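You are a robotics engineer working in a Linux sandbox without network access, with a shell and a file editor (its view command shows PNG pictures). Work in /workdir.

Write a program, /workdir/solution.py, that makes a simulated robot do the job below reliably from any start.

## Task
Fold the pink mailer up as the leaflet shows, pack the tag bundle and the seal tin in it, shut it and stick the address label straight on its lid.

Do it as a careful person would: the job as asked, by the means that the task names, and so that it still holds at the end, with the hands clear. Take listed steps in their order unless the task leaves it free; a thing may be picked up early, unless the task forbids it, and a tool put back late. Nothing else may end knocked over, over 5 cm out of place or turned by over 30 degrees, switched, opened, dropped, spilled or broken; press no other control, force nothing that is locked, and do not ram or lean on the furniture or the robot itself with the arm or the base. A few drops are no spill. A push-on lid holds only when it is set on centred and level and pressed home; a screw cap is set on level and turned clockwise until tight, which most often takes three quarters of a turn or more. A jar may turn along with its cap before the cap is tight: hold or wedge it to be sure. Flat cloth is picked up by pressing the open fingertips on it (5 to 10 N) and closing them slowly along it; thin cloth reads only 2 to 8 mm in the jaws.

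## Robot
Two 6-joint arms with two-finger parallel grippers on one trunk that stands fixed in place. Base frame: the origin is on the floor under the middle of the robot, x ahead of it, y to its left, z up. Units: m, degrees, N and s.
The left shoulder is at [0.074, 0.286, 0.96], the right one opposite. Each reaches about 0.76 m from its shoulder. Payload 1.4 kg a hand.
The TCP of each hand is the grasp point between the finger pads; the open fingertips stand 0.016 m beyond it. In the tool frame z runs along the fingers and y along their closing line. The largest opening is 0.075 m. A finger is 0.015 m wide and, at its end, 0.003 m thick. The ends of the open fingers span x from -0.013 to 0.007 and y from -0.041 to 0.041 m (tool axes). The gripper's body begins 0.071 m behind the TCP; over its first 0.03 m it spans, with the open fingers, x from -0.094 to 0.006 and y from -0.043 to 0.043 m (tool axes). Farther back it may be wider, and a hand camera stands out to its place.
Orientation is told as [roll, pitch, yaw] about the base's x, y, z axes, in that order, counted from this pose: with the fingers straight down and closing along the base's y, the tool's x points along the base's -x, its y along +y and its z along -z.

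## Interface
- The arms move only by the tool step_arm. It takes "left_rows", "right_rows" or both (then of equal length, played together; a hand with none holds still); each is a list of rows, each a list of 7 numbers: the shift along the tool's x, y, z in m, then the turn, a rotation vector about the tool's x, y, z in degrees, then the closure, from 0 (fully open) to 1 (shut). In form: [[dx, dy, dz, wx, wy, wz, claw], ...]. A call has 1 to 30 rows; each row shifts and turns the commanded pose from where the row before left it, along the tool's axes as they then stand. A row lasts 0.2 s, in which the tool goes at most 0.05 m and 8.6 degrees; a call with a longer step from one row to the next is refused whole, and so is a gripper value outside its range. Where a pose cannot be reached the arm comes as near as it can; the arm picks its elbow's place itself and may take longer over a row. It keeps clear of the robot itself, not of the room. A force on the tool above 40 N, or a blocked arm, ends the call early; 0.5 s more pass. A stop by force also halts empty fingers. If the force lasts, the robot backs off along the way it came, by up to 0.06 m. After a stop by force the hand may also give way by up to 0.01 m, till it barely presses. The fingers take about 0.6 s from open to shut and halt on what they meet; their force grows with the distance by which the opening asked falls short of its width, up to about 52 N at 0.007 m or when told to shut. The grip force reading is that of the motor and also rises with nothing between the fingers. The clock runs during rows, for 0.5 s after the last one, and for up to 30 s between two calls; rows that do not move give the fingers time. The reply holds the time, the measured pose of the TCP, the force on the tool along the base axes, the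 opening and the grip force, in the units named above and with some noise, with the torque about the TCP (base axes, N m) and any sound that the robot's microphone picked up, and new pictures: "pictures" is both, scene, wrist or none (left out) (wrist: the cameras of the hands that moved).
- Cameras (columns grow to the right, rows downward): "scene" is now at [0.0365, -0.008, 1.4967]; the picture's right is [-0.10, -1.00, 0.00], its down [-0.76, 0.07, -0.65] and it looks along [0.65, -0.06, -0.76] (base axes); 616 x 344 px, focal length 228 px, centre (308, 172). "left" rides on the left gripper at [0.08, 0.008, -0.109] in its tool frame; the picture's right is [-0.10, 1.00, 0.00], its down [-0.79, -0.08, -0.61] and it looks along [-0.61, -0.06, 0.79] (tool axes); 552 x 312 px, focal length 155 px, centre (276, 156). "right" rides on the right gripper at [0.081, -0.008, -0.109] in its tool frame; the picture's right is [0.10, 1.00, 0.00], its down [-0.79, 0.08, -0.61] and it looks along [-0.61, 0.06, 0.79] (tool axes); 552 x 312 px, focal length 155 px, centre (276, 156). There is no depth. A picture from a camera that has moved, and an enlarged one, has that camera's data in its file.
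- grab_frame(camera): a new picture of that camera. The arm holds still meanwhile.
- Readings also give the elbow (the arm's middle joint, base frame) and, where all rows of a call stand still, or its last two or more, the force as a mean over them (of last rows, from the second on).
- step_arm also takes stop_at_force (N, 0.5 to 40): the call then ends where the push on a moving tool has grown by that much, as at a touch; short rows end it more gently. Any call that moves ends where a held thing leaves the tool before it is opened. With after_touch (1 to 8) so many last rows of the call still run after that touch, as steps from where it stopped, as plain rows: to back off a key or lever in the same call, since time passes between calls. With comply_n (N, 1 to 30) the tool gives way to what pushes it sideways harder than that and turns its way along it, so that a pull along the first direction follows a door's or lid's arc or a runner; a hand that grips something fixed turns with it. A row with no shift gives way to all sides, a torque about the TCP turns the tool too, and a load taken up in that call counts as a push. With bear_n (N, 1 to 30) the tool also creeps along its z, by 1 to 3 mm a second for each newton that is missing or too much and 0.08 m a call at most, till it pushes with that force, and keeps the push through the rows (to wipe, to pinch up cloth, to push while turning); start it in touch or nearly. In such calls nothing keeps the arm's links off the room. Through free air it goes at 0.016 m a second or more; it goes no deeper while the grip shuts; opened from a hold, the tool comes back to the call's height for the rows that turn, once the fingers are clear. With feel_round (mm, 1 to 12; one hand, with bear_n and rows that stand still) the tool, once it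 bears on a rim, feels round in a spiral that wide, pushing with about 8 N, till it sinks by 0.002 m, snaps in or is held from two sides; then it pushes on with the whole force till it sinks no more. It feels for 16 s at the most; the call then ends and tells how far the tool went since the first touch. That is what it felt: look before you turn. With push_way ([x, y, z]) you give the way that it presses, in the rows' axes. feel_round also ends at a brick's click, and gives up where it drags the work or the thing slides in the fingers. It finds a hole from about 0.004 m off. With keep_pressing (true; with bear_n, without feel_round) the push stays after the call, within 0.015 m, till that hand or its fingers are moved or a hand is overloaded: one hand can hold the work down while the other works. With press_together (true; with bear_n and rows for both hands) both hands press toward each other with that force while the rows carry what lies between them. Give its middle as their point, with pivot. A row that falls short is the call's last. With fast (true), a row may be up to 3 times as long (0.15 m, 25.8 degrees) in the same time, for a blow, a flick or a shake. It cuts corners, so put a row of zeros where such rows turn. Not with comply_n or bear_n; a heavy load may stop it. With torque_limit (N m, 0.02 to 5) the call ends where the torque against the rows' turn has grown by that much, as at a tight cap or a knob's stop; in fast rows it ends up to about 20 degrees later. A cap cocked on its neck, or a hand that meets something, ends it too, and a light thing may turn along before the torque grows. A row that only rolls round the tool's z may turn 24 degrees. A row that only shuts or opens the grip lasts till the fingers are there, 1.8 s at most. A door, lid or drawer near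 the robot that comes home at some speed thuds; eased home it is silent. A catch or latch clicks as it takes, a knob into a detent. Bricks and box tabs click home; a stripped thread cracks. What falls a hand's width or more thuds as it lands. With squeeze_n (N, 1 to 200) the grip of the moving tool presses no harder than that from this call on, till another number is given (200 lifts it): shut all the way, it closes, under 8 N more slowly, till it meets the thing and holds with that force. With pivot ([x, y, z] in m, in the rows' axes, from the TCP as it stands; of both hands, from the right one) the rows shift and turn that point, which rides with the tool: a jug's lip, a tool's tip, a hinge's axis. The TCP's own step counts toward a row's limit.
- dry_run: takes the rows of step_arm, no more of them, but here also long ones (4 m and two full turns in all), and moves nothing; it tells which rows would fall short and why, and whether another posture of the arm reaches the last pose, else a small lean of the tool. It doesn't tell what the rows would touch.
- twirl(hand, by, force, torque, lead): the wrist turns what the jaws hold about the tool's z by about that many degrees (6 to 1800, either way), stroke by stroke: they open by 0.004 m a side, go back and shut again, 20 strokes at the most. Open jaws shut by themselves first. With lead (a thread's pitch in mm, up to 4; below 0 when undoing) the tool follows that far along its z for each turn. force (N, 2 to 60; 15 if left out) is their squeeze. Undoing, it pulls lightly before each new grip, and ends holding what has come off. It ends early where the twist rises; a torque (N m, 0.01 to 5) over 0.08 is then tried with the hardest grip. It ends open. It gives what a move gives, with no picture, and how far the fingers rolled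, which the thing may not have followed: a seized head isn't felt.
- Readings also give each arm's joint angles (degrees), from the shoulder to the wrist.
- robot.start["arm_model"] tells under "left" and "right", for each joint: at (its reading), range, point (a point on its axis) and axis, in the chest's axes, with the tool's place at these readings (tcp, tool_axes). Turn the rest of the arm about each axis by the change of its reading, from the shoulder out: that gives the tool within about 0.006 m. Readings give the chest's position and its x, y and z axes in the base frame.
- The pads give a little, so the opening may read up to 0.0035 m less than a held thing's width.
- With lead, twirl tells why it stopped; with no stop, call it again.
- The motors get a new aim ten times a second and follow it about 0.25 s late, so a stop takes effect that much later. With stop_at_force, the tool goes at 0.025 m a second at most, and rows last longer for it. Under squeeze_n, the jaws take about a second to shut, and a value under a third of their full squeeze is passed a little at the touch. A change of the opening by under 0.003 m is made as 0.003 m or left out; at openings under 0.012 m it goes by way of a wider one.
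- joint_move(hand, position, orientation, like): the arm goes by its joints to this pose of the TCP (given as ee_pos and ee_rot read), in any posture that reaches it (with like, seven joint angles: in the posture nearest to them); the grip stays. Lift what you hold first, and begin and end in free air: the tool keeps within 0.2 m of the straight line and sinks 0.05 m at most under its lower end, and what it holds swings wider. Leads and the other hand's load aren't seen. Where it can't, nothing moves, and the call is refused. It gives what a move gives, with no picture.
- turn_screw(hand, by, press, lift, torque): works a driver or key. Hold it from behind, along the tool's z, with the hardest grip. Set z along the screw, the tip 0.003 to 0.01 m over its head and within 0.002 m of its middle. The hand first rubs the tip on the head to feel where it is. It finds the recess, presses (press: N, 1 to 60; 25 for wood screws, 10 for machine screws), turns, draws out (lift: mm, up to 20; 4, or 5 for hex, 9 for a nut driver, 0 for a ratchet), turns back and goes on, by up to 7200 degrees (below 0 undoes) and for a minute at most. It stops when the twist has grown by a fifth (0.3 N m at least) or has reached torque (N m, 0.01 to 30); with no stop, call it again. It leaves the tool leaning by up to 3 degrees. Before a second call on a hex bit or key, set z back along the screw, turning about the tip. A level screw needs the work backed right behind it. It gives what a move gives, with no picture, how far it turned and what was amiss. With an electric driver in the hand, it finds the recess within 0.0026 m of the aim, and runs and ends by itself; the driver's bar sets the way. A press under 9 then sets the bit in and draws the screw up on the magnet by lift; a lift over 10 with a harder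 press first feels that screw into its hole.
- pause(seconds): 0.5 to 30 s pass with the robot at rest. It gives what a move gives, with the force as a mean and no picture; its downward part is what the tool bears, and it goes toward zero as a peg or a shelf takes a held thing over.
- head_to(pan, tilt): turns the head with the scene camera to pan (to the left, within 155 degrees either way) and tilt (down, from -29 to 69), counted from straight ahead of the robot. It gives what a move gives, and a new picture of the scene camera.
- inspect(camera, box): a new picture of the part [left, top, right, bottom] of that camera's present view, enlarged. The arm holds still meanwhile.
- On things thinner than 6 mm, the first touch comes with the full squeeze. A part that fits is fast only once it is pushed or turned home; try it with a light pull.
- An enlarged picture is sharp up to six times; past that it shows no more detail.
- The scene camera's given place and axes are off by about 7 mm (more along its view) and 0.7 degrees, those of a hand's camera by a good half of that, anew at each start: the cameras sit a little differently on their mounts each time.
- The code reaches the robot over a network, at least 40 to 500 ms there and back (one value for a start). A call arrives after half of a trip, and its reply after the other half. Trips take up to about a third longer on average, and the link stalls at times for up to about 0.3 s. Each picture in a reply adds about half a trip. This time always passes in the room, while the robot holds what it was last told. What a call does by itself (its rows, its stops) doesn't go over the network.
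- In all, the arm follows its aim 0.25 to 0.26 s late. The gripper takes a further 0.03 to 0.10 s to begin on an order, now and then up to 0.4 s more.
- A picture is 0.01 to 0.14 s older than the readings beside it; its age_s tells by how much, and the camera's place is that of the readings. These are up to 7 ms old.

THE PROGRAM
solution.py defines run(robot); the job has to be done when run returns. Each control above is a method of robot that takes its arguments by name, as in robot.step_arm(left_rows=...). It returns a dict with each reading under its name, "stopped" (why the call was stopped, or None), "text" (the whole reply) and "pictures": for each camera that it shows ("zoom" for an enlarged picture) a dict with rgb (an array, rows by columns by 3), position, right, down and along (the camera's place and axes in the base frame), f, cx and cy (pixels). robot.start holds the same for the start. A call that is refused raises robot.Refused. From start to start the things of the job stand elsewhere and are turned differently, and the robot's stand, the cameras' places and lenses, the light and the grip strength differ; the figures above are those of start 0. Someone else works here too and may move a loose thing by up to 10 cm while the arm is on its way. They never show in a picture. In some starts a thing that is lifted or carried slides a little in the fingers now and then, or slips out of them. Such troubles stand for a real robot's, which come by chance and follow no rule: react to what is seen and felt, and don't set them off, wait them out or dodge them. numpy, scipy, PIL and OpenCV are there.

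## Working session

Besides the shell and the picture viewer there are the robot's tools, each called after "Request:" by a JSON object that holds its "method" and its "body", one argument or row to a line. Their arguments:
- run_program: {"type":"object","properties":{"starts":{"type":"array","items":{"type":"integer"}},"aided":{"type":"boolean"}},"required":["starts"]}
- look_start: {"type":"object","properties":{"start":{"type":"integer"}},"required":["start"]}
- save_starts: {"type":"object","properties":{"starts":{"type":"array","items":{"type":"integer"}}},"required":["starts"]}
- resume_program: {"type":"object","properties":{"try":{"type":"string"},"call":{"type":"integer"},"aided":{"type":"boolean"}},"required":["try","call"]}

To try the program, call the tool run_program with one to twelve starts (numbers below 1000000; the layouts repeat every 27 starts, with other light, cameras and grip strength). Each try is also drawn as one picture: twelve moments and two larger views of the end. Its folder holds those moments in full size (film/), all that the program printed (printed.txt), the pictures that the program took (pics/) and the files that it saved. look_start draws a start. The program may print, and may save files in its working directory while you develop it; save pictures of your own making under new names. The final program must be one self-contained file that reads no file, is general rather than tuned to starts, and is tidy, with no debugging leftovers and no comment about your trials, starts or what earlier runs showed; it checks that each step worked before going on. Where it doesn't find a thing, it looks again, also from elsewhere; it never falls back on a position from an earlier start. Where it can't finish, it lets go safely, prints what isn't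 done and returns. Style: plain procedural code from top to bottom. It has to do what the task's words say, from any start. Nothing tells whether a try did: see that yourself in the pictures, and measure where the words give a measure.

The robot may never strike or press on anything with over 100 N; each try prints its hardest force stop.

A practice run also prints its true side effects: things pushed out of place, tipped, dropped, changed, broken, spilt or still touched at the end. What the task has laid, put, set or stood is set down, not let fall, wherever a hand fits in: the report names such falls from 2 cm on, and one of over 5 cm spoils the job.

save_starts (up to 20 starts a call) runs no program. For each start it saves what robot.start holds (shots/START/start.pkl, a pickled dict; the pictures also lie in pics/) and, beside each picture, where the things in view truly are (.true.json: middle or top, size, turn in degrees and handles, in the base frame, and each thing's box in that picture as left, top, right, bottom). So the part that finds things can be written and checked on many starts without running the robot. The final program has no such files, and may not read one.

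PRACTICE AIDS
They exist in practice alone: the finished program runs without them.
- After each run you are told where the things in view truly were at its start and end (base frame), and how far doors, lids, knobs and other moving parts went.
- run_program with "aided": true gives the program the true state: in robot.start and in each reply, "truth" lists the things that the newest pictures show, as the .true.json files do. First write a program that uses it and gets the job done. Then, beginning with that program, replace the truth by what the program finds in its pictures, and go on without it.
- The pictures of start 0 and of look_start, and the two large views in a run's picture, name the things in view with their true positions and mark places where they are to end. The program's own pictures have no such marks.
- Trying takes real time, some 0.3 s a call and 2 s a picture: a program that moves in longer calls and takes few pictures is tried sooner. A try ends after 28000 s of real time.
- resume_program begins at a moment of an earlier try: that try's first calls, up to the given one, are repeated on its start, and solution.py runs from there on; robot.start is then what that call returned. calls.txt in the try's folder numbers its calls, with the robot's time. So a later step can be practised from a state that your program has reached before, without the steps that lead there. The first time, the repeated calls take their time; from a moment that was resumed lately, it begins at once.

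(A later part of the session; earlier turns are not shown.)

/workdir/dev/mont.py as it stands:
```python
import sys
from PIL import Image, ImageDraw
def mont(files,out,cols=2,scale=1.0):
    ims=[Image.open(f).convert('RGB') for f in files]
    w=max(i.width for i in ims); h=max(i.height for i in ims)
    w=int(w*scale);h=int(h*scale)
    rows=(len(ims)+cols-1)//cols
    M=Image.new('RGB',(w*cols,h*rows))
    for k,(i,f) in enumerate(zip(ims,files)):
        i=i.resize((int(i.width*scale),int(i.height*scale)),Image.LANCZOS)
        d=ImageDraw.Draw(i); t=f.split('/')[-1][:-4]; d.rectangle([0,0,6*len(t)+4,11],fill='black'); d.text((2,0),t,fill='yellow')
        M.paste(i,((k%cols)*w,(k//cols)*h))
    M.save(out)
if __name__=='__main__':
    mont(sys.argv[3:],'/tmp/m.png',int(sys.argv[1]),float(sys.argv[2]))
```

```bash
cd /workdir; wc -l dev/*.py; cat dev/build.py dev/v.sh; cat dev/core.py
```

```text
   193 dev/acts.py
   143 dev/acts_old.py
   148 dev/acts_old2.py
     9 dev/build.py
    14 dev/cal1.py
    27 dev/cal2.py
    18 dev/cal3.py
   130 dev/core.py
    34 dev/devtools.py
    21 dev/e1.py
    11 dev/e10.py
    27 dev/e11.py
    25 dev/e12.py
    20 dev/e13.py
    22 dev/e14.py
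    17 dev/e15.py
     8 dev/e16.py
    14 dev/e17.py
    22 dev/e18.py
    27 dev/e19.py
    27 dev/e2.py
    28 dev/e20.py
    23 dev/e21.py
    18 dev/e22.py
    18 dev/e23.py
    22 dev/e24.py
    22 dev/e25.py
    38 dev/e26.py
    27 dev/e27.py
    26 dev/e28.py
    13 dev/e29.py
    15 dev/e3.py
    20 dev/e30.py
    32 dev/e31.py
    11 dev/e32.py
    13 dev/e33.py
    13 dev/e34.py
    13 dev/e35.py
     7 dev/e36.py
    17 dev/e4.py
    22 dev/e5.py
    18 dev/e6.py
    17 dev/e7.py
    19 dev/e8.py
    26 dev/e9.py
    15 dev/ears.py
    88 dev/lib0.py
    15 dev/mont.py
     7 dev/off.py
    71 dev/plan.py
    64 dev/plan_old.py
    31 dev/sides.py
    14 dev/topdown.py
   108 dev/vis.py
   112 dev/vis0.py
    49 dev/x0.py
  2009 total
import sys,base64,pickle
parts=['dev/core.py','dev/vis.py','dev/devtools.py','dev/plan.py']
src=''.join(open(p).read()+'\n' for p in parts)
for a in sys.argv[1:]:
    if a.endswith('.pkl'):
        b=open(a,'rb').read(); src+='BLOB=%r\n'%base64.b64encode(b); print('resume at call',pickle.loads(b)[0])
for a in sys.argv[1:]:
    if a.endswith('.py'): src+=open(a).read()+'\n'
open('solution.py','w').write(src); compile(src,'solution.py','exec')
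#!/bin/bash
# usage: v.sh [cols scale pattern]
d=${D:-$(ls -dt /workdir/runs/*/ | head -1)}; echo $d; [ -z "$Q" ] && cat $d/log.txt | cut -c1-${C:-230}; tail -5 $d/printed.txt
rm -f /tmp/m.png; python3 /workdir/dev/mont.py ${1:-3} ${2:-0.8} $(ls $d/v*${3}*.jpg)
import re, numpy as np, cv2
from scipy.ndimage import map_coordinates
from scipy.spatial.transform import Rotation as Rot
HANDS=('left','right')
SIDE={'left':1,'right':-1}
DOWN=np.diag([-1.,1,-1])
AHEAD=np.array([[0.,0,1],[0,1,0],[-1,0,0]])
TIP=np.array([0,0,0.016])
LOW=np.array([-140,-85,-86,-87,-87,-117.]); HIGH=np.array([140,115,83,87,87,117.])
BAND=np.array([0.22,0.6,0.42,0.28,0.42,0.42])
STIFF=np.radians([80,80,80,10,10,10.])
X,Y,Z=np.eye(3)
S={}
def turn(axis,deg):
    a=np.radians(deg); x,y,z=axis; K=np.array([[0,-z,y],[z,0,-x],[-y,x,0.]])
    return np.eye(3)+np.sin(a)*K+(1-np.cos(a))*K@K
def rv(v): return Rot.from_rotvec(np.radians(v)).as_matrix()
def rvec(R): return Rot.from_matrix(R).as_rotvec(degrees=True)
def unit(v): return np.asarray(v,float)/np.linalg.norm(v)
def chain(hand,q):
    a,f,ph=np.radians(np.cumsum(q[1:4])); H=turn(Z,q[0]); o=np.array([0.06,0.3*SIDE[hand],0.96])
    elbow=np.array([0.02+0.264*np.sin(a),0,0.264*np.cos(a)])
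    wrist=elbow+[0.245*np.cos(f)+0.06*np.sin(f),0,0.06*np.cos(f)-0.245*np.sin(f)]
    centre=wrist+[0.074*np.cos(ph),0,-0.074*np.sin(ph)]
    R=H@turn(Y,np.degrees(ph))@turn(Z,q[4])@turn(X,q[5])@AHEAD
    return o+H@elbow,o+H@wrist,o+H@centre,R
def tool(hand,q):
    *_,centre,R=chain(hand,q)
    return centre+R@[0.0441,0,0.1663],R
def joints(hand,p,R):
    d=p-R@[0.0441,0,0.1663]-[0.06,0.3*SIDE[hand],0.96]
    head=np.arctan2(d[...,1],d[...,0]); c,s=np.cos(head)[...,None],np.sin(head)[...,None]
    out,across=c*R[...,0,:]+s*R[...,1,:],c*R[...,1,:]-s*R[...,0,:]
    ph=(np.arctan2(-R[...,2,2],out[...,2])+1.6)%(2*np.pi)-1.6
    yaw=np.arcsin(np.clip(across[...,2],-1,1)); roll=np.arctan2(across[...,0],across[...,1])
    r=np.hypot(d[...,0],d[...,1])-0.02-0.074*np.cos(ph); z=d[...,2]+0.074*np.sin(ph); fore=np.hypot(0.245,0.06)
    c=(r*r+z*z-0.264**2-fore**2)/(2*0.264*fore); bend=np.arccos(np.clip(c,-1,1))
    a=np.arctan2(r,z)-np.arctan2(fore*np.sin(bend),0.264+fore*np.cos(bend)); b=bend-np.arctan2(0.245,0.06)
    return np.degrees(np.stack([head,a,b,ph-a-b,yaw,roll],-1)),c
def reachable(hand,p,R):
    q,c=joints(hand,p-R@TIP,R)
    return np.minimum(np.minimum(q-LOW,HIGH-q).min(-1),(0.96-c)*100)
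def reading(r,hand):
    return np.array(r[hand+'_ee_pos']),Rot.from_euler('xyz',r[hand+'_ee_rot'],degrees=True).as_matrix()@DOWN
def sag(hand,q):
    elbow,wrist,centre,R=chain(hand,q); out=turn(Z,q[0])[:,0]; body=centre+0.065*R[:,2]
    def load(at,*masses): return 9.81*sum(m*(c-at)@out for m,c in masses)
    return load(elbow,(1.0,(elbow+wrist)/2),(0.8,centre),(0.7,body)),load(wrist,(0.8,centre),(0.7,body)),-6.9*(body-centre)@np.cross(Z,R[:,2]*0+turn(Z,q[0])@turn(Y,q[1:4].sum())@Z)
CAL0=np.r_[np.zeros(12),0.15,0.4,0.,-0.2]
CAL_SD=np.r_[0.8,1.5,1.5,2,2,2.5,[0.003]*3,[0.35]*3,0.15,0.3,0.4,0.06]
def bent(hand,q,cal,way):
    t=sag(hand,q)
    return q+cal[:6]+[cal[15]*way[0],0,cal[12]*t[0],cal[13]*t[1],cal[14]*t[2],0]
def begin(robot):
    S.update(robot=robot,r=robot.start)
    for h in HANDS:
        p,R=reading(robot.start,h); q=joints(h,p,R)[0]
        S[h]=dict(cmd=(p,R),claw=0.,q=q,way=np.zeros(6),bias=np.zeros(6),cal=CAL0.copy(),fix=np.zeros(3),load=np.zeros(3),goal=(p+R@TIP,R))
def read_q(hand): return joints(hand,*reading(S['r'],hand))[0]
def where(hand):
    A=S[hand]; p,R=tool(hand,bent(hand,read_q(hand),A['cal'],A['way']))
    return p+R@TIP+A['fix'],R
def wanted(hand,p,R):
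    A=S[hand]; qt,c=joints(hand,p-R@TIP-A['fix'],R); q=qt
    for _ in range(2): q=q+qt-bent(hand,q,A['cal'],A['way'])
    return q
def rows_to(hand,q,claw):
    A=S[hand]
    if A['load'].any():
        J=jacobian(hand,q)[:3]; give=A['load']@J/STIFF; q=q+give*min(1,0.045/np.linalg.norm(J@np.radians(give)))
    A['way']=np.clip(A['way']+(q-A['q'])/0.25,-1,1); A['q']=q; A['claw']=claw
    return [(*tool(hand,np.clip(q+A['bias']+BAND*A['way'],LOW-0.8,HIGH+0.8)),claw)]
def between(a,b,share): return a[0]+share*(b[0]-a[0]),a[1]@rv(share*rvec(a[1].T@b[1]))
def play(aims,hold=0,**options):
    total=max(len(a) for a in aims.values())+hold; done=0
    while done<total:
        rows={h:[] for h in aims}; owner=[]
        for k in range(done,total):
            goal={h:a[min(k,len(a)-1)] for h,a in aims.items()}
            n=1+int(max(max(np.linalg.norm(g[0]-S[h]['cmd'][0])/0.049,np.linalg.norm(rvec(S[h]['cmd'][1].T@g[1]))/8.5) for h,g in goal.items()))
            if len(owner)+n>30: break
            for h,g in goal.items():
                poses=[between(S[h]['cmd'],g,a) for a in np.linspace(0,1,n+1)]; S[h]['cmd']=g[:2]
                rows[h]+=[[*map(float,(b[0]-a[0])@a[1]),*map(float,rvec(a[1].T@b[1])),float(g[2])] for a,b in zip(poses,poses[1:])]
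            owner+=[k]*n
        r=S['r']=S['robot'].step_arm(**{h+'_rows':rows[h] for h in rows},**options); done=owner[-1]+1
        if r['stopped'] or 'out of reach' in r['text']:
            log('  STOP',r['stopped'],[l for l in r['text'].split('\n') if 'reach' in l])
            for h in HANDS: aims.setdefault(h,[(*S[h]['cmd'],S[h]['claw'])]); S[h]['cmd']=reading(r,h)
            if 'left the tool' not in str(r['stopped']): raise RuntimeError('stop')
            done=owner[min(int(re.search(r'row (\d+)',r['stopped'])[1]),len(owner))-1]
    return r
def move(step=0.025,swing=6,hold=0,by_joints=False,opt={},**ways):
    ways={h:w if isinstance(w,list) else [w] for h,w in ways.items()}; rows={h:[] for h in ways}
    for k in range(max(len(w) for w in ways.values())):
        legs={}; loads={}
        for h,w in ways.items():
            if k<len(w):
                p0,R0=S[h]['goal']; p,R,claw,*load=w[k]; loads[h]=(S[h]['load'],np.array(load[0] if load else np.zeros(3),float))
                legs[h]=(p0,R0,p0 if p is None else np.array(p,float),R0 if R is None else R,S[h]['claw'] if claw is None else claw)
        n=int(np.ceil(max(max(np.linalg.norm(p-p0)/step,np.linalg.norm(rvec(R0.T@R))/swing,1) for p0,R0,p,R,_ in legs.values())))
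        for h,(p0,R0,p,R,claw) in legs.items():
            if reachable(h,p,R)<0: log('  !! unreachable',h,p,joints(h,p-R@TIP,R))
            if headroom(h,p,R,claw)<0.004: log('  !! headroom',h,headroom(h,p,R,claw))
            w=rvec(R0.T@R); q0=S[h]['q']; q1=wanted(h,p,R)
            m=max(n,int(np.abs(q1-q0).max()/swing)) if by_joints else n
            for a in np.arange(1,m+1)/m:
                S[h]['load']=(1-a)*loads[h][0]+a*loads[h][1]
                rows[h]+=rows_to(h,q0+a*(q1-q0) if by_joints else wanted(h,p0+a*(p-p0),R0@rv(a*w)),claw)
            S[h]['goal']=(p,R)
    return play(rows,hold,**opt)
def settle(*hands,tol=0.001,tries=3):
    for _ in range(tries):
        rows={}
        for h in hands:
            A=S[h]
            if np.linalg.norm(where(h)[0]-A['goal'][0])>tol:
                q=wanted(h,*A['goal']); e=q-read_q(h); old=A['way'].copy()
                A['q']=q-np.where(abs(e)>0.12,e,0)*2
                A['bias']=A['bias']+np.where((abs(e)>0.12)&(e*old<0),0.6*e,e)
                rows[h]=rows_to(h,q,A['claw'])
        if not rows: break
        play(rows)
def aimed(z,x):
    z=unit(z); y=unit(np.cross(z,x)); return np.array([np.cross(y,z),y,z]).T
def jacobian(hand,q):
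    p,R=tool(hand,q); J=[]
    for k in range(6):
        p1,R1=tool(hand,q+0.01*np.eye(6)[k]); J.append(np.r_[p1+R1@TIP-p-R@TIP,np.radians(rvec(R1@R.T))]/np.radians(0.01))
    return np.array(J).T
```

```bash
cd /workdir; cat dev/plan.py dev/acts.py
```

```text
from scipy.spatial.distance import cdist
OTHER={'left':'right','right':'left'}
FINGER=np.array([(x,3+0.3*d,-d) for d in (0,15,35,60,85) for x in (6,0.5-0.49*d,-5-0.98*d)])/1000
BODY=np.array([(x,y,-d) for x in (6,-27,-60,-94) for y in (-43,0,43) for d in (87,117)])/1000
BALLS=np.array([(-44,0,-130),(-44,0,-160),(85,0,-133),(50,0,-150),(15,0,-155),(-44,0,-182)])/1000
RADII=np.array([33,36,25,16,18]+[40]*8)/1000
NOTHING=np.zeros((0,4))
def thick(points,r=0.): return np.concatenate([points,np.broadcast_to(r,points.shape[:-1])[...,None]],-1)
def carried(points,tip,R): return tip[...,None,:]+points@np.swapaxes(R,-1,-2)
def arm_balls(hand,tip,R):
    q=np.radians(joints(hand,tip-R@TIP,R)[0]); a,f,ph=np.moveaxis(np.cumsum(q[...,1:4],-1),-1,0)[...,None]
    out=np.stack([np.cos(q[...,0]),np.sin(q[...,0]),0*q[...,0]],-1); near=carried(BALLS,tip,R); centre=near[...,-1,:]
    elbow=[0.06,0.3*SIDE[hand],0.96]+out*(0.02+0.264*np.sin(a))+Z*0.264*np.cos(a); wrist=centre-0.074*(out*np.cos(ph)-Z*np.sin(ph))
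    return thick(np.concatenate([near,(centre+0.045*(out*np.sin(ph)+Z*np.cos(ph)))[...,None,:],np.linspace(wrist,elbow,6,axis=-2)],-2),RADII)
def shape(hand,tip,R,claw):
    finger=FINGER+[0,0.0375*(1-claw),0]
    return np.concatenate([thick(carried(np.r_[finger,finger*[1,-1,1],BODY],tip,R)),arm_balls(hand,tip,R)],-2)
def gap(hand,tip,R,claw,things,fingers=True):
    x,y,z=np.moveaxis((things[:,:3]-tip[...,None,:])@R*1000,-1,0); y=np.abs(y); w=y-37.5*(1-claw)
    near=np.max([x-6,-94-x,y-43,z+87,-117-z],0)
    if fingers: near=np.minimum(near,np.max([x-6,(0.98*z-5-x)/1.4,-w,(w-3+0.3*z)/1.04,z,-z-87],0))
    balls=arm_balls(hand,tip,R); apart=cdist(balls[...,:3].reshape(-1,3),things[:,:3]).reshape(*balls.shape[:-1],-1)
    return (np.minimum(near/1000,(apart-RADII[:,None]).min(-2))-things[:,3]).min(-1,initial=1)
def headroom(hand,tip,R,claw):
    s=shape(hand,tip,R,claw); x,_,z,r=np.moveaxis(s,-1,0); high=np.linalg.norm(s[...,:3]-tip[...,None,:],axis=-1)>0.065
    ahead,off=x-0.152,np.abs(z-0.825)-0.04
    stand=np.hypot(np.maximum(ahead,0),np.maximum(off,0))+np.minimum(np.maximum(ahead,off),0)-r
    return np.minimum((z-r+~high).min(-1)-TABLE+0.012*(tip[...,2]<TABLE),stand.min(-1))
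def panel_points(P):
    poly=P['poly']; rim=[np.linspace(a,b,int(np.linalg.norm(b-a)/0.009)+1,endpoint=False) for a,b in zip(poly,np.roll(poly,-1,0))]
    grid=[(x,y,0) for x in np.arange(poly[:,0].min()+0.008,poly[:,0].max(),0.016) for y in np.arange(poly[:,1].min()+0.008,poly[:,1].max(),0.016) if cv2.pointPolygonTest(poly[:,:2].astype('f4'),(x,y),False)>0]
    return np.concatenate(rim+[np.reshape(grid,(-1,3))])
POINTS={n:panel_points(P) for n,P in PANELS.items()}
def card(box,names=NAMES):
    F=frames(box)
    return thick(np.concatenate([np.zeros((0,3))]+[POINTS[n]@F[n][0].T+F[n][1] for n in names]),CARD/2)
def branch(name): return [name]+[m for n,P in PANELS.items() if P['parent']==name for m in branch(n)]
def raised(points): return points[points[:,2]>TABLE+0.004]
def thinned(things): return things[np.unique(np.round(things/0.012),axis=0,return_index=True)[1]]
def around(hand):
    o=OTHER[hand]
    return np.r_[shape(o,*S[o]['goal'],S[o]['claw'])+[0,0,0,0.008],S['room']]
def leanings(tilts,rolls=16):
    return np.array([rv(t*turn(Z,a)[:,0])@turn(Z,r)@DOWN for t in tilts for a in np.linspace(0,360,max(1,round(t*0.45)),endpoint=False) for r in np.arange(rolls)*360/rolls])
def short(value,want): return np.maximum(0,1-value/want)**2*10
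def trouble(hand,tip,R,claw,things,want=0.02):
    return short(reachable(hand,tip,R),12)+3*short(headroom(hand,tip,R,claw),0.02)+short(gap(hand,tip,R,claw,things),want)
def best(options,extra):
    top=(np.inf,None)
    for cost,option in sorted(options,key=lambda o:o[0]):
        if cost>=top[0]: break
        cost+=extra(option,top[0]-cost)
        if cost<top[0]: top=(cost,option)
    return top
def tip_pose(hand,q):
    p,R=tool(hand,q); return p+R@TIP,R
def route(hand,tip,R,claw):
    things=np.r_[card(S['box']),around(hand)]; q0=joints(hand,S[hand]['goal'][0]-S[hand]['goal'][1]@TIP,S[hand]['goal'][1])[0]; q1=joints(hand,tip-R@TIP,R)[0]
    def room(q):
        pose=tip_pose(hand,q); return min(gap(hand,*pose,claw,things),headroom(hand,*pose,claw),pose[0][2]-TABLE)
    need=min(0.025,room(q0),room(q1)); rng=np.random.default_rng(0)
    def free(a,b,need):
        steps=np.linspace(a,b,int(np.abs((b-a)*[1,1,1,0.5,0.4,0.25]).max()/2.5)+3)[1:-1]
        return all(room(q)>need for q in steps[rng.permutation(len(steps))])
    if free(q0,q1,need-0.004): return [(tip,R,claw)]
    for k in range(400):
        vias=[np.clip(q0+f*(q1-q0)+rng.normal([0,-8,-8,10,0,0],[12,10,12,15,12,10])*(0.6+k/200),LOW+3,HIGH-3) for f in ([0.5],[0.1,0.9])[k%2]]
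        way=[q0,*vias,q1]
        if all(room(v)>need and reachable(hand,*tip_pose(hand,v))>2 for v in vias) and all(free(a,b,need-0.004-k*2e-5) for a,b in zip(way,way[1:])): return [(*tip_pose(hand,v),claw) for v in vias]+[(tip,R,claw)]
    raise RuntimeError('no free way for the %s hand'%hand)
def travel(hand,tip,R,claw): move(by_joints=True,**{hand:route(hand,tip,R,claw)})
def sweep(hand,poses): return np.concatenate([shape(hand,*p[:3]) for p in poses])+[0,0,0,0.008]
def strain(hand,poses,want=12): return short(min(reachable(hand,p[0],p[1]) for p in poses),want)
def crowding(hand,poses,things,want=0.025,limit=np.inf):
    cost=0
    for k,p in enumerate(poses):
        cost=max(cost,short(gap(hand,*p[:3],things[k] if isinstance(things,list) else things),want),3*short(headroom(hand,*p[:3]),0.02))
        if cost>limit: break
    return cost
def ends(claw): return np.r_[TIPS/[1,2,1]+[0,0.0015+0.0375*(1-claw),0],TIPS/[1,2,1]-[0,0.0015+0.0375*(1-claw),0]]
def pick(hand,tips,Rs,claw,things,extra=0,want=0.022):
    ok=reachable(hand,tips,Rs)>2; tips,Rs,extra=tips[ok],Rs[ok],np.broadcast_to(extra,ok.shape)[ok]; things=thinned(things)
    if not ok.any(): return np.inf,None
    cost=trouble(hand,tips,Rs,claw,things,want)+short(reachable(hand,tips-0.04*Rs[:,:,2],Rs),6)+extra+1+Rs[:,2,2]; k=cost.argmin()
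    return cost[k],(tips[k],Rs[k],claw)
def plan_hold(hand,spots,things,wide=0):
    box=S['box']; options=[]; spread=np.array([turn(Z,a)@turn(Y,t)@DOWN for a in range(0,360,15) for t in (-45,-30,-15,0,15,30,45)])
    for Rs,claw,extra in [(leanings((0,18,32,45),8),1,wide)]+[(spread,0.3,0)]*(wide>0):
        low=(ends(claw)@Rs[:,2].T).min(0); span=np.abs(Rs[:,:,1]@box['R'])*37.5*(1-claw)
        for k,(x,y) in enumerate(spots):
            options.append(pick(hand,spot(box,'base',x,y,0.75)-low[:,None]*Z,Rs,claw,things,k/5+extra+99*((abs(y)+span[:,1]>48)|(abs(x)+span[:,0]>198))))
    return min(options,key=lambda o:o[0])
def plan_prop(hand,xs,angle,things):
    box=dict(S['box'],back=angle); normal=frames(box)['back'][0][:,2]; line=STANCES[:,:,1]@box['R']; line*=np.sign(line[:,2:])
    ok=(line[:,2]>0.34)&(line[:,2]<0.6)&(line[:,1]>0.6); Rs,line=STANCES[ok],line[ok]@box['R'].T; options=[]
    for k,x in enumerate(xs):
        tips=spot(box,'base',x,0,0.75)-(ends(0)@Rs[:,2].T).min(0)[:,None]*Z
        tips+=((spot(box,'back',0,56,0.75)-tips)@normal-(normal@Rs@ends(0).T).min(1))[:,None]*box['R'][:,1]/(box['R'][:,1]@normal)
        upper=((tips+0.039*line-box['p'])@box['R'])[:,0]
        options.append(pick(hand,tips,Rs,0,things,k/5+99*(np.abs(upper)>0.072)+short(gap(hand,tips,Rs,0,card(box,branch('lid'))),0.012)))
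    return min(options,key=lambda o:o[0])
def prop(hand,tip,R,claw,force=14):
    lower=-R[:,1]*np.sign(R[2,1]); hold(hand,tip+lower*0.0375*0.35,R,0.35,force)
    move(**{hand:[(tip+lower*0.0375*c,R,c,-force*Z) for c in np.linspace(0.35,0,5)[1:]]})
def unprop(hand):
    tip,R=S[hand]['goal']; move(**{hand:(tip-R[:,1]*np.sign(R[2,1])*0.0375*0.35,R,0.35,-5*Z)}); back_off(hand)
def on_wall(box,x,high,angle,lean,flip,claw,tilt=None):
    R=box['R']@turn(X,90-(tilt or angle))@turn(Y,lean)@turn(Z,flip)@DOWN
    return spot(dict(box,front=angle),'front',x,-56-high),R,claw
def plan_grip(hand,xs,things):
    box=S['box']; options=[]; tilt=max(box['front'],70); others=np.r_[raised(card(box,[n for n in NAMES if n!='front'])),S['room']]; things=thinned(things)
    for k,x in enumerate(xs):
        for lean in np.array([15,25,35,45])*-SIDE[hand]:
            for flip in (0,180):
                first=on_wall(box,x,32,box['front'],lean,flip,0.4,tilt); way=[(first[0]-0.05*first[1][:,2],*first[1:]),first]
                cost=max(trouble(hand,*p,others,0.01) for p in way)+max(trouble(hand,*on_wall(box,x,32,a,lean,flip,1),things,0.022) for a in (80,90))
                options.append((cost+k/5+abs(lean)/60,(way,(x,lean,flip))))
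    return min(options,key=lambda o:o[0])
def grip(hand,way,how):
    travel(hand,*way[0]); move(**{hand:way[1]}); settle(hand,tries=1); move(hold=2,**{hand:(None,None,1)}); S['grip']=how
def wall_to(hand,angle,force=12,box=None):
    x,lean,flip=S['grip']; S['box']['front']=angle
    move(step=0.01,swing=4,hold=1,**{hand:(*on_wall(box or S['box'],x,32,angle,lean,flip,1),-force*Z)})
def ungrip(hand):
    move(**{hand:(None,None,1)}); move(hold=2,**{hand:(None,None,0.2)}); back_off(hand,0.055)
def hold(hand,tip,R,claw,force=15):
    travel(hand,tip-0.04*R[:,2],R,claw); move(**{hand:(tip+0.008*Z,R,claw)}); settle(hand,tries=2)
    move(step=0.008,**{hand:[(tip,R,claw,-Z*force*k/3) for k in range(4)]})
def back_off(hand,far=0.04,claw=None):
    tip,R=S[hand]['goal']; move(**{hand:[(tip,R,claw),(tip-far*R[:,2],R,claw)]})
def park(*hands):
    for hand in hands or HANDS:
        tip=np.array([0.30,0.46*SIDE[hand],0.98])
        if np.linalg.norm(S[hand]['goal'][0]-tip)>0.001: travel(hand,tip,turn(Z,20*SIDE[hand])@turn(Y,-15)@DOWN,1)
def tipped(box,tilt,about=0.056,**angles):
    Q=box['R']@turn(X,-tilt)
    return dict(box,R=Q,p=box['p']+(box['R']-Q)@[0,about,0],**angles)
def level(box):
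    Q=turn(Z,np.degrees(np.arctan2(box['R'][1,0],box['R'][0,0]))); p=box['p']+(box['R']-Q)@[0,0.056,0]; p[2]=TABLE+CARD/2
    return dict(box,R=Q,p=p)
def rel(p,R,*_): return '(%d,%d,%d l%d,%d x%d,%d)'%(*((p-S['box']['p'])@S['box']['R']*1000),*(-R[:,2]@S['box']['R']*10)[:2].round(),*(R[:,0]@S['box']['R']*10)[:2].round())
def lying(name): return name=='base' or abs(S['box'].get(name,0))<6 and lying(PANELS[name]['parent'])
def cplx(P): return P[...,0]+1j*P[...,1]
def space(z): return sample(S['free'],np.stack([(z.imag+0.7)/0.005,z.real/0.005],-1))
def shoves():
    flat=[n for n in NAMES if lying(n)]; k,P,_,O=SAMPLES; P,O=cplx(P),cplx(O); solid=cplx(np.concatenate([POINTS[n] for n in flat]))
    edge=np.isin(k,[NAMES.index(n) for n in flat])&(np.abs((P+0.016*O)[:,None]-solid).min(1)>0.0148); P,O=P[edge][1::3],O[edge][1::3]
    centre=solid.mean(); radius=np.abs(solid-centre).mean()
    P,O,slant,length=[a.ravel() for a in np.broadcast_arrays(P[:,None,None],O[:,None,None],np.radians([-16,0,16])[:,None],np.array([0.012,0.025,0.045,0.07,0.1]))]
    force=-O*np.exp(1j*slant); spin=(np.conj(P-centre)*force).imag/radius**2+1e-6; pole=centre+1j*force/spin
    return P,O,pole,np.sign(spin)*length/np.abs(P-pole)
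def misplaced(z,yaw,goal,rim):
    tight=np.maximum(0,0.03-space(z[...,None]+np.exp(1j*yaw)[...,None]*rim)).max(-1)
    return np.hypot(np.abs(z-goal[0])/0.015,((yaw-goal[1]+np.pi)%(2*np.pi)-np.pi)/0.08)+tight*400,tight
def nudge(x,y,yaw):
    box=S['box']; z=cplx(box['p']); a=np.radians(rvec(box['R'])[2]); e=np.exp(1j*a); goal=(x+1j*y,np.radians(yaw)); P,O,pole,angle=shoves(); rim=np.unique(P)[::2]
    shift=pole*(1-np.exp(1j*angle)); now,tight=misplaced(z,a,goal,rim); z1,a1=z+e*shift,a+angle; after,tight1=misplaced(z1,a1,goal,rim)
    first=np.argsort(after+1000*np.maximum(0,tight1-max(tight,0.012)))[:150]; z2,a2=z1[first,None]+np.exp(1j*a1[first,None])*shift,a1[first,None]+angle
    second=np.argsort(misplaced(z2,a2,goal,rim[:1])[0],1)[:,:40]; later=misplaced(np.take_along_axis(z2,second,1),np.take_along_axis(a2,second,1),goal,rim)[0].min(1)
    score=np.minimum(after[first],0.75*later+0.25*after[first]+0.3); options=[]; Rs=leanings((0,22,42),6); things=np.r_[raised(card(box)),S['room']]
    for i,cost in zip(first,score):
        if cost>now-0.8: continue
        line=z+e*np.r_[P[i]+0.014*O[i],pole[i]+(P[i]+0.004*O[i]-pole[i])*np.exp(1j*angle[i]*np.linspace(0,1,5))]; line=np.c_[line.real,line.imag,np.full(6,TABLE)]
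        if space(cplx(line)).min()<0.012 or (line@S['edge'][:3]).min()<S['edge'][3]: continue
        for hand in HANDS:
            margin=np.min([reachable(hand,p,Rs) for p in (line[0],line[0]+0.05*Z,line[-1])],0)
            options+=[(cost+short(m,15)/3+1-R[2,2]**2,(hand,i,[(p-Z*(TIPS@R[2]).min(),R,1) for p in line])) for m,R in zip(margin,Rs) if m>3]
    cost,option=best(options,lambda o,limit:crowding(o[0],o[2][:1],things,0.02)+crowding(o[0],o[2][-1:],S['room'],0.02))
    if cost>now-0.5: log('placed %.1f'%now); return False
    hand,i,way=option; tip,R,_=way[0]; log('nudge',hand,'now %.1f -> %.1f'%(now,cost),np.round(P[i]*1000),'expect',np.round(z1[i]*1000),np.degrees(a1[i]).round())
    park(OTHER[hand]); travel(hand,tip+0.04*Z,R,1); move(**{hand:(tip+0.006*Z,R,1)}); settle(hand,tries=1)
    move(step=0.012,hold=1,**{hand:[(tip,R,1,-2*Z),(tip,R,1,-3*Z)]+[(*p,2*unit(p[0]-p0[0])-3*Z) for p0,p in zip(way,way[1:])]})
    tip=way[-1][0]-0.006*unit(way[-1][0]-way[-2][0]); box.update(flat_box(z1[i].real,z1[i].imag,np.degrees(a1[i])))
    move(**{hand:[(tip,R,1,-Z),(tip+0.04*Z,R,1)]}); return True
def place(x,y,yaw):
    for k in range(10):
        if not nudge(x,y,yaw): break
        park(); look('nudged',130)
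WEDGE=np.array([(1,0,0,6),(-1,0,0.98,5),(0,1,0.3,3),(0,-1,0.3,3),(0,0,1,0),(0,0,-1,87)])/[1,1,1,1000]
TIPS=np.array([(x,y,0) for x in (-5,6) for y in (-3,3)])/1000
CREASE=1.0
def set_by(angle): return max(0,0.6*(angle-12))
def resistance(name,rest,angle):
    P=PANELS[name]; return CREASE*np.ptp(P['poly']@P['axis'])*np.clip((angle-rest)/(12+rest/1.5),0,1)
def standoff(at,R,n,points):
    faces=WEDGE[:,:3]@np.swapaxes(R,-1,-2); rate=(faces@n+1e-9)[...,None]; s=(WEDGE[:,3:]-faces@(points[:,:3]-at).T)/rate
    leave=np.where(rate>0,s,np.inf).min(-2); hit=leave>np.where(rate<0,s,-np.inf).max(-2); own=(n@R@TIPS.T).max(-1)
    return own+CARD/2,np.maximum(0,np.where(hit,leave,0).max(-1)-own)
def clear(tip,normal): return np.maximum(tip-0.012*normal,[-1,-1,TABLE+0.008])
STANCES=leanings((0,13,26,39,52,65),18)
def smoothest(hand,tips,Rs,costs):
    qs=[joints(hand,tip-R@TIP,R)[0] for tip,R in zip(tips,Rs)]; total=costs[0]; links=[]
    for before,after,cost in zip(qs,qs[1:],costs[1:]):
        step=total+cdist(after*[1,1,1,1,1,0.7],before*[1,1,1,1,1,0.7],'sqeuclidean')/30**2; links.append(step.argmin(1)); total=step.min(1)+cost
    picks=[total.argmin()]
    for link in links[::-1]: picks.insert(0,link[picks[0]])
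    return total.min(),picks
def plan_push(hand,spots,states,forces,out,side=1,things=NOTHING):
    still=[n for n in NAMES if np.allclose(card(states[0],[n]),card(states[-1],[n]))]; moving=[n for n in NAMES if n not in still]
    things=thinned(np.r_[raised(card(states[0],still)),S['room'],things]); owns=[card(s,moving) for s in states]; plans=[]
    for rank,(panel,x,y) in enumerate(spots):
        stations=[]
        for k,(state,own) in enumerate(zip(states,owns)):
            at,normal=spot(state,panel,x,y),side*frames(state)[panel][0][:,2]; Rs=STANCES[reachable(hand,at,STANCES)>1]
            if not len(Rs): break
            near,more=standoff(at,Rs,normal,own); tips=at-normal*(near+more)[:,None]
            cost=trouble(hand,tips,Rs,1,things)+short(gap(hand,tips,Rs,1,own,False),0.02)+(more/0.007)**2+short(tips[:,2]-TABLE,0.006)+(1-Rs[:,:,2]@unit([0.3,-0.4*SIDE[hand],-1]))
            if k in (0,out): cost+=trouble(hand,clear(tips,normal)-0.045*Rs[:,:,2],Rs,1,np.r_[things,own],0.012)
            stations.append((tips,Rs,cost,normal,more,at))
        else:
            cost,picks=smoothest(hand,*list(zip(*stations))[:3]); plans.append((cost/len(states)+rank/8,[(s[0][i],s[1][i],s[3],s[4][i],s[5],s[2][i]) for s,i in zip(stations,picks)]))
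    cost,line=min(plans,key=lambda p:p[0]); lever=np.linalg.norm(line[1][4]-line[0][4])/np.linalg.norm(line[1][2]-line[0][2])
    way=[(tip,R,1,normal*moment/lever) for (tip,R,normal,*_),moment in zip(line,forces)]
    def away(tip,R,normal,*_): return [(clear(tip,normal)-far*R[:,2],R,1) for far in (0,0.045)]
    back=[(*way[k][:3],way[k][3]*max(0,k-out-1)/(len(way)-out)/2) for k in range(len(way)-2,out-1,-1)]
    return cost,dict(enter=away(*line[0])[::-1],way=way,leave=back+away(*line[out]),swept=raised(np.concatenate(owns)),lever=lever,more=[round(1000*l[3]) for l in line],costs=[round(l[5],1) for l in line])
def plan_fold(hand,name,spots,top,box=None,**options):
    box=box or S['box']; a0=box.get(name,0); angles=np.linspace(a0,top,max(3,int((top-a0)/18)+2))
    return plan_push(hand,spots,[dict(box,**{name:a}) for a in angles],[resistance(name,a0,a) for a in angles],max(0,np.sum(angles<set_by(top)-5)-1),**options)
def taken(hand,plan): return np.r_[sweep(hand,plan['enter']+plan['way']+plan['leave']),plan['swept'],raised(card(S['box'])),S['room']]
def lean_in(hand,most=4):
    A=S[hand]; first=A['load']; n=unit(first); give=np.sum((n@jacobian(hand,A['q'])[:3])**2/STIFF)*np.radians(1); more=0
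    for _ in range(3):
        behind=(A['goal'][0]-where(hand)[0])@n
        if behind<0.002 or more>=most: break
        more=min(most,more+behind/give); move(hold=1,**{hand:(None,None,None,first+more*n)})
    log('  lean in %.1f + %.1f N'%(np.linalg.norm(first),more))
def enter(hand,plan):
    travel(hand,*plan['enter'][0]); move(**{hand:plan['enter'][1]}); settle(hand,tries=1)
def bend(hand,plan,first=0):
    move(step=0.012,hold=1,**{hand:plan['way'][first:]}); lean_in(hand); S['robot'].pause(seconds=5); peek(hand,'top',200)
    move(step=0.015,**{hand:plan['leave']})
def fold(hand,name,spots,top,holds,go=True,wide=6,**options):
    t=time.time(); c,plan=plan_fold(hand,name,spots,top,**options); box=S['box']; other=OTHER[hand]
    c2,o=plan_hold(other,holds,taken(hand,plan),wide=wide)
    c,plan=plan_fold(hand,name,spots,top,things=sweep(other,[o])); told(name,c,plan); log('  hold',round(c2,2),rel(*o),o[2])
    if not go: return c+c2
    assert c+c2<18
    hold(other,*o); enter(hand,plan); bend(hand,plan); box[name]=set_by(top); back_off(other)
def pinched(state,name,x,y,az,flip,claw,back=0):
    R=frames(state)[name][0]@turn(Z,az)@turn(X,90)@turn(Z,flip)@DOWN
    return spot(state,name,x,y)-back*R[:,2],R,claw
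def plan_pinch(hand,name,grips,states,things):
    options=[]; others=[n for n in NAMES if n!=name]; around=[np.r_[raised(card(s,others)),things] for s in states]
    for k,(x,y,az) in enumerate(grips):
        for flip in (0,180):
            way=[pinched(states[0],name,x,y,az,flip,0.5,0.05)]+[pinched(s,name,x,y,az,flip,c) for s,c in zip([states[0],*states,states[-1]],[0.5]+[1]*len(states)+[0.5])]+[pinched(states[-1],name,x,y,az,flip,0.5,0.05)]
            options.append((strain(hand,way)+k/10,way))
    return best(options,lambda way,limit:crowding(hand,way,around[:1]*2+around+around[-1:]*2,0.012,limit))
def blade(point,az,tilt,claw=0,push=0,down=0,flip=180):
    F=S['box']['R']@turn(Z,az); plane=F@turn(X,tilt)
    return point+0.003*np.sin(np.radians(tilt))*Z+plane[:,1]*0.0375*(1-claw),plane@turn(Z,flip)@DOWN,claw,F[:,1]*push-Z*down
def spot(box,name,x,y,z=0):
    Q,o=frames(box)[name]; return Q@np.array([x,y,z])/1000+o
def stance(box,right,back,head): return box['R']@rv([-back,right,0])@turn(Z,head+180)@DOWN
def told(tag,c,plan):
    log(tag,'%.2f L%.0f'%(c,1000*plan['lever']),plan['more'],[float(c) for c in plan['costs']],' '.join(rel(*plan['way'][k]) for k in (0,len(plan['way'])//2,-1)))
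def follow(hand,way,most=5,step=0.01,every=1):
    A=S[hand]; more=np.zeros(3)
    for k in range(0,len(way),every):
        move(step=step,**{hand:[(*p[:3],(p[3] if len(p)>3 else 0)+more) for p in way[k:k+every]]})
        J=jacobian(hand,A['q'])[:3]; lag=A['goal'][0]-where(hand)[0]
        more=more+0.7*np.linalg.solve(J/STIFF@J.T*np.radians(1)+0.002*np.eye(3),lag); more*=min(1,most/np.linalg.norm(more))
        log('    f',rel(*A['goal']),'%.2f'%A['claw'],'lag',(lag@S['box']['R']*1000).round(),'ff',(A['load']@S['box']['R']).round(1),'gap',S['r'][hand+'_finger_gap'])
```

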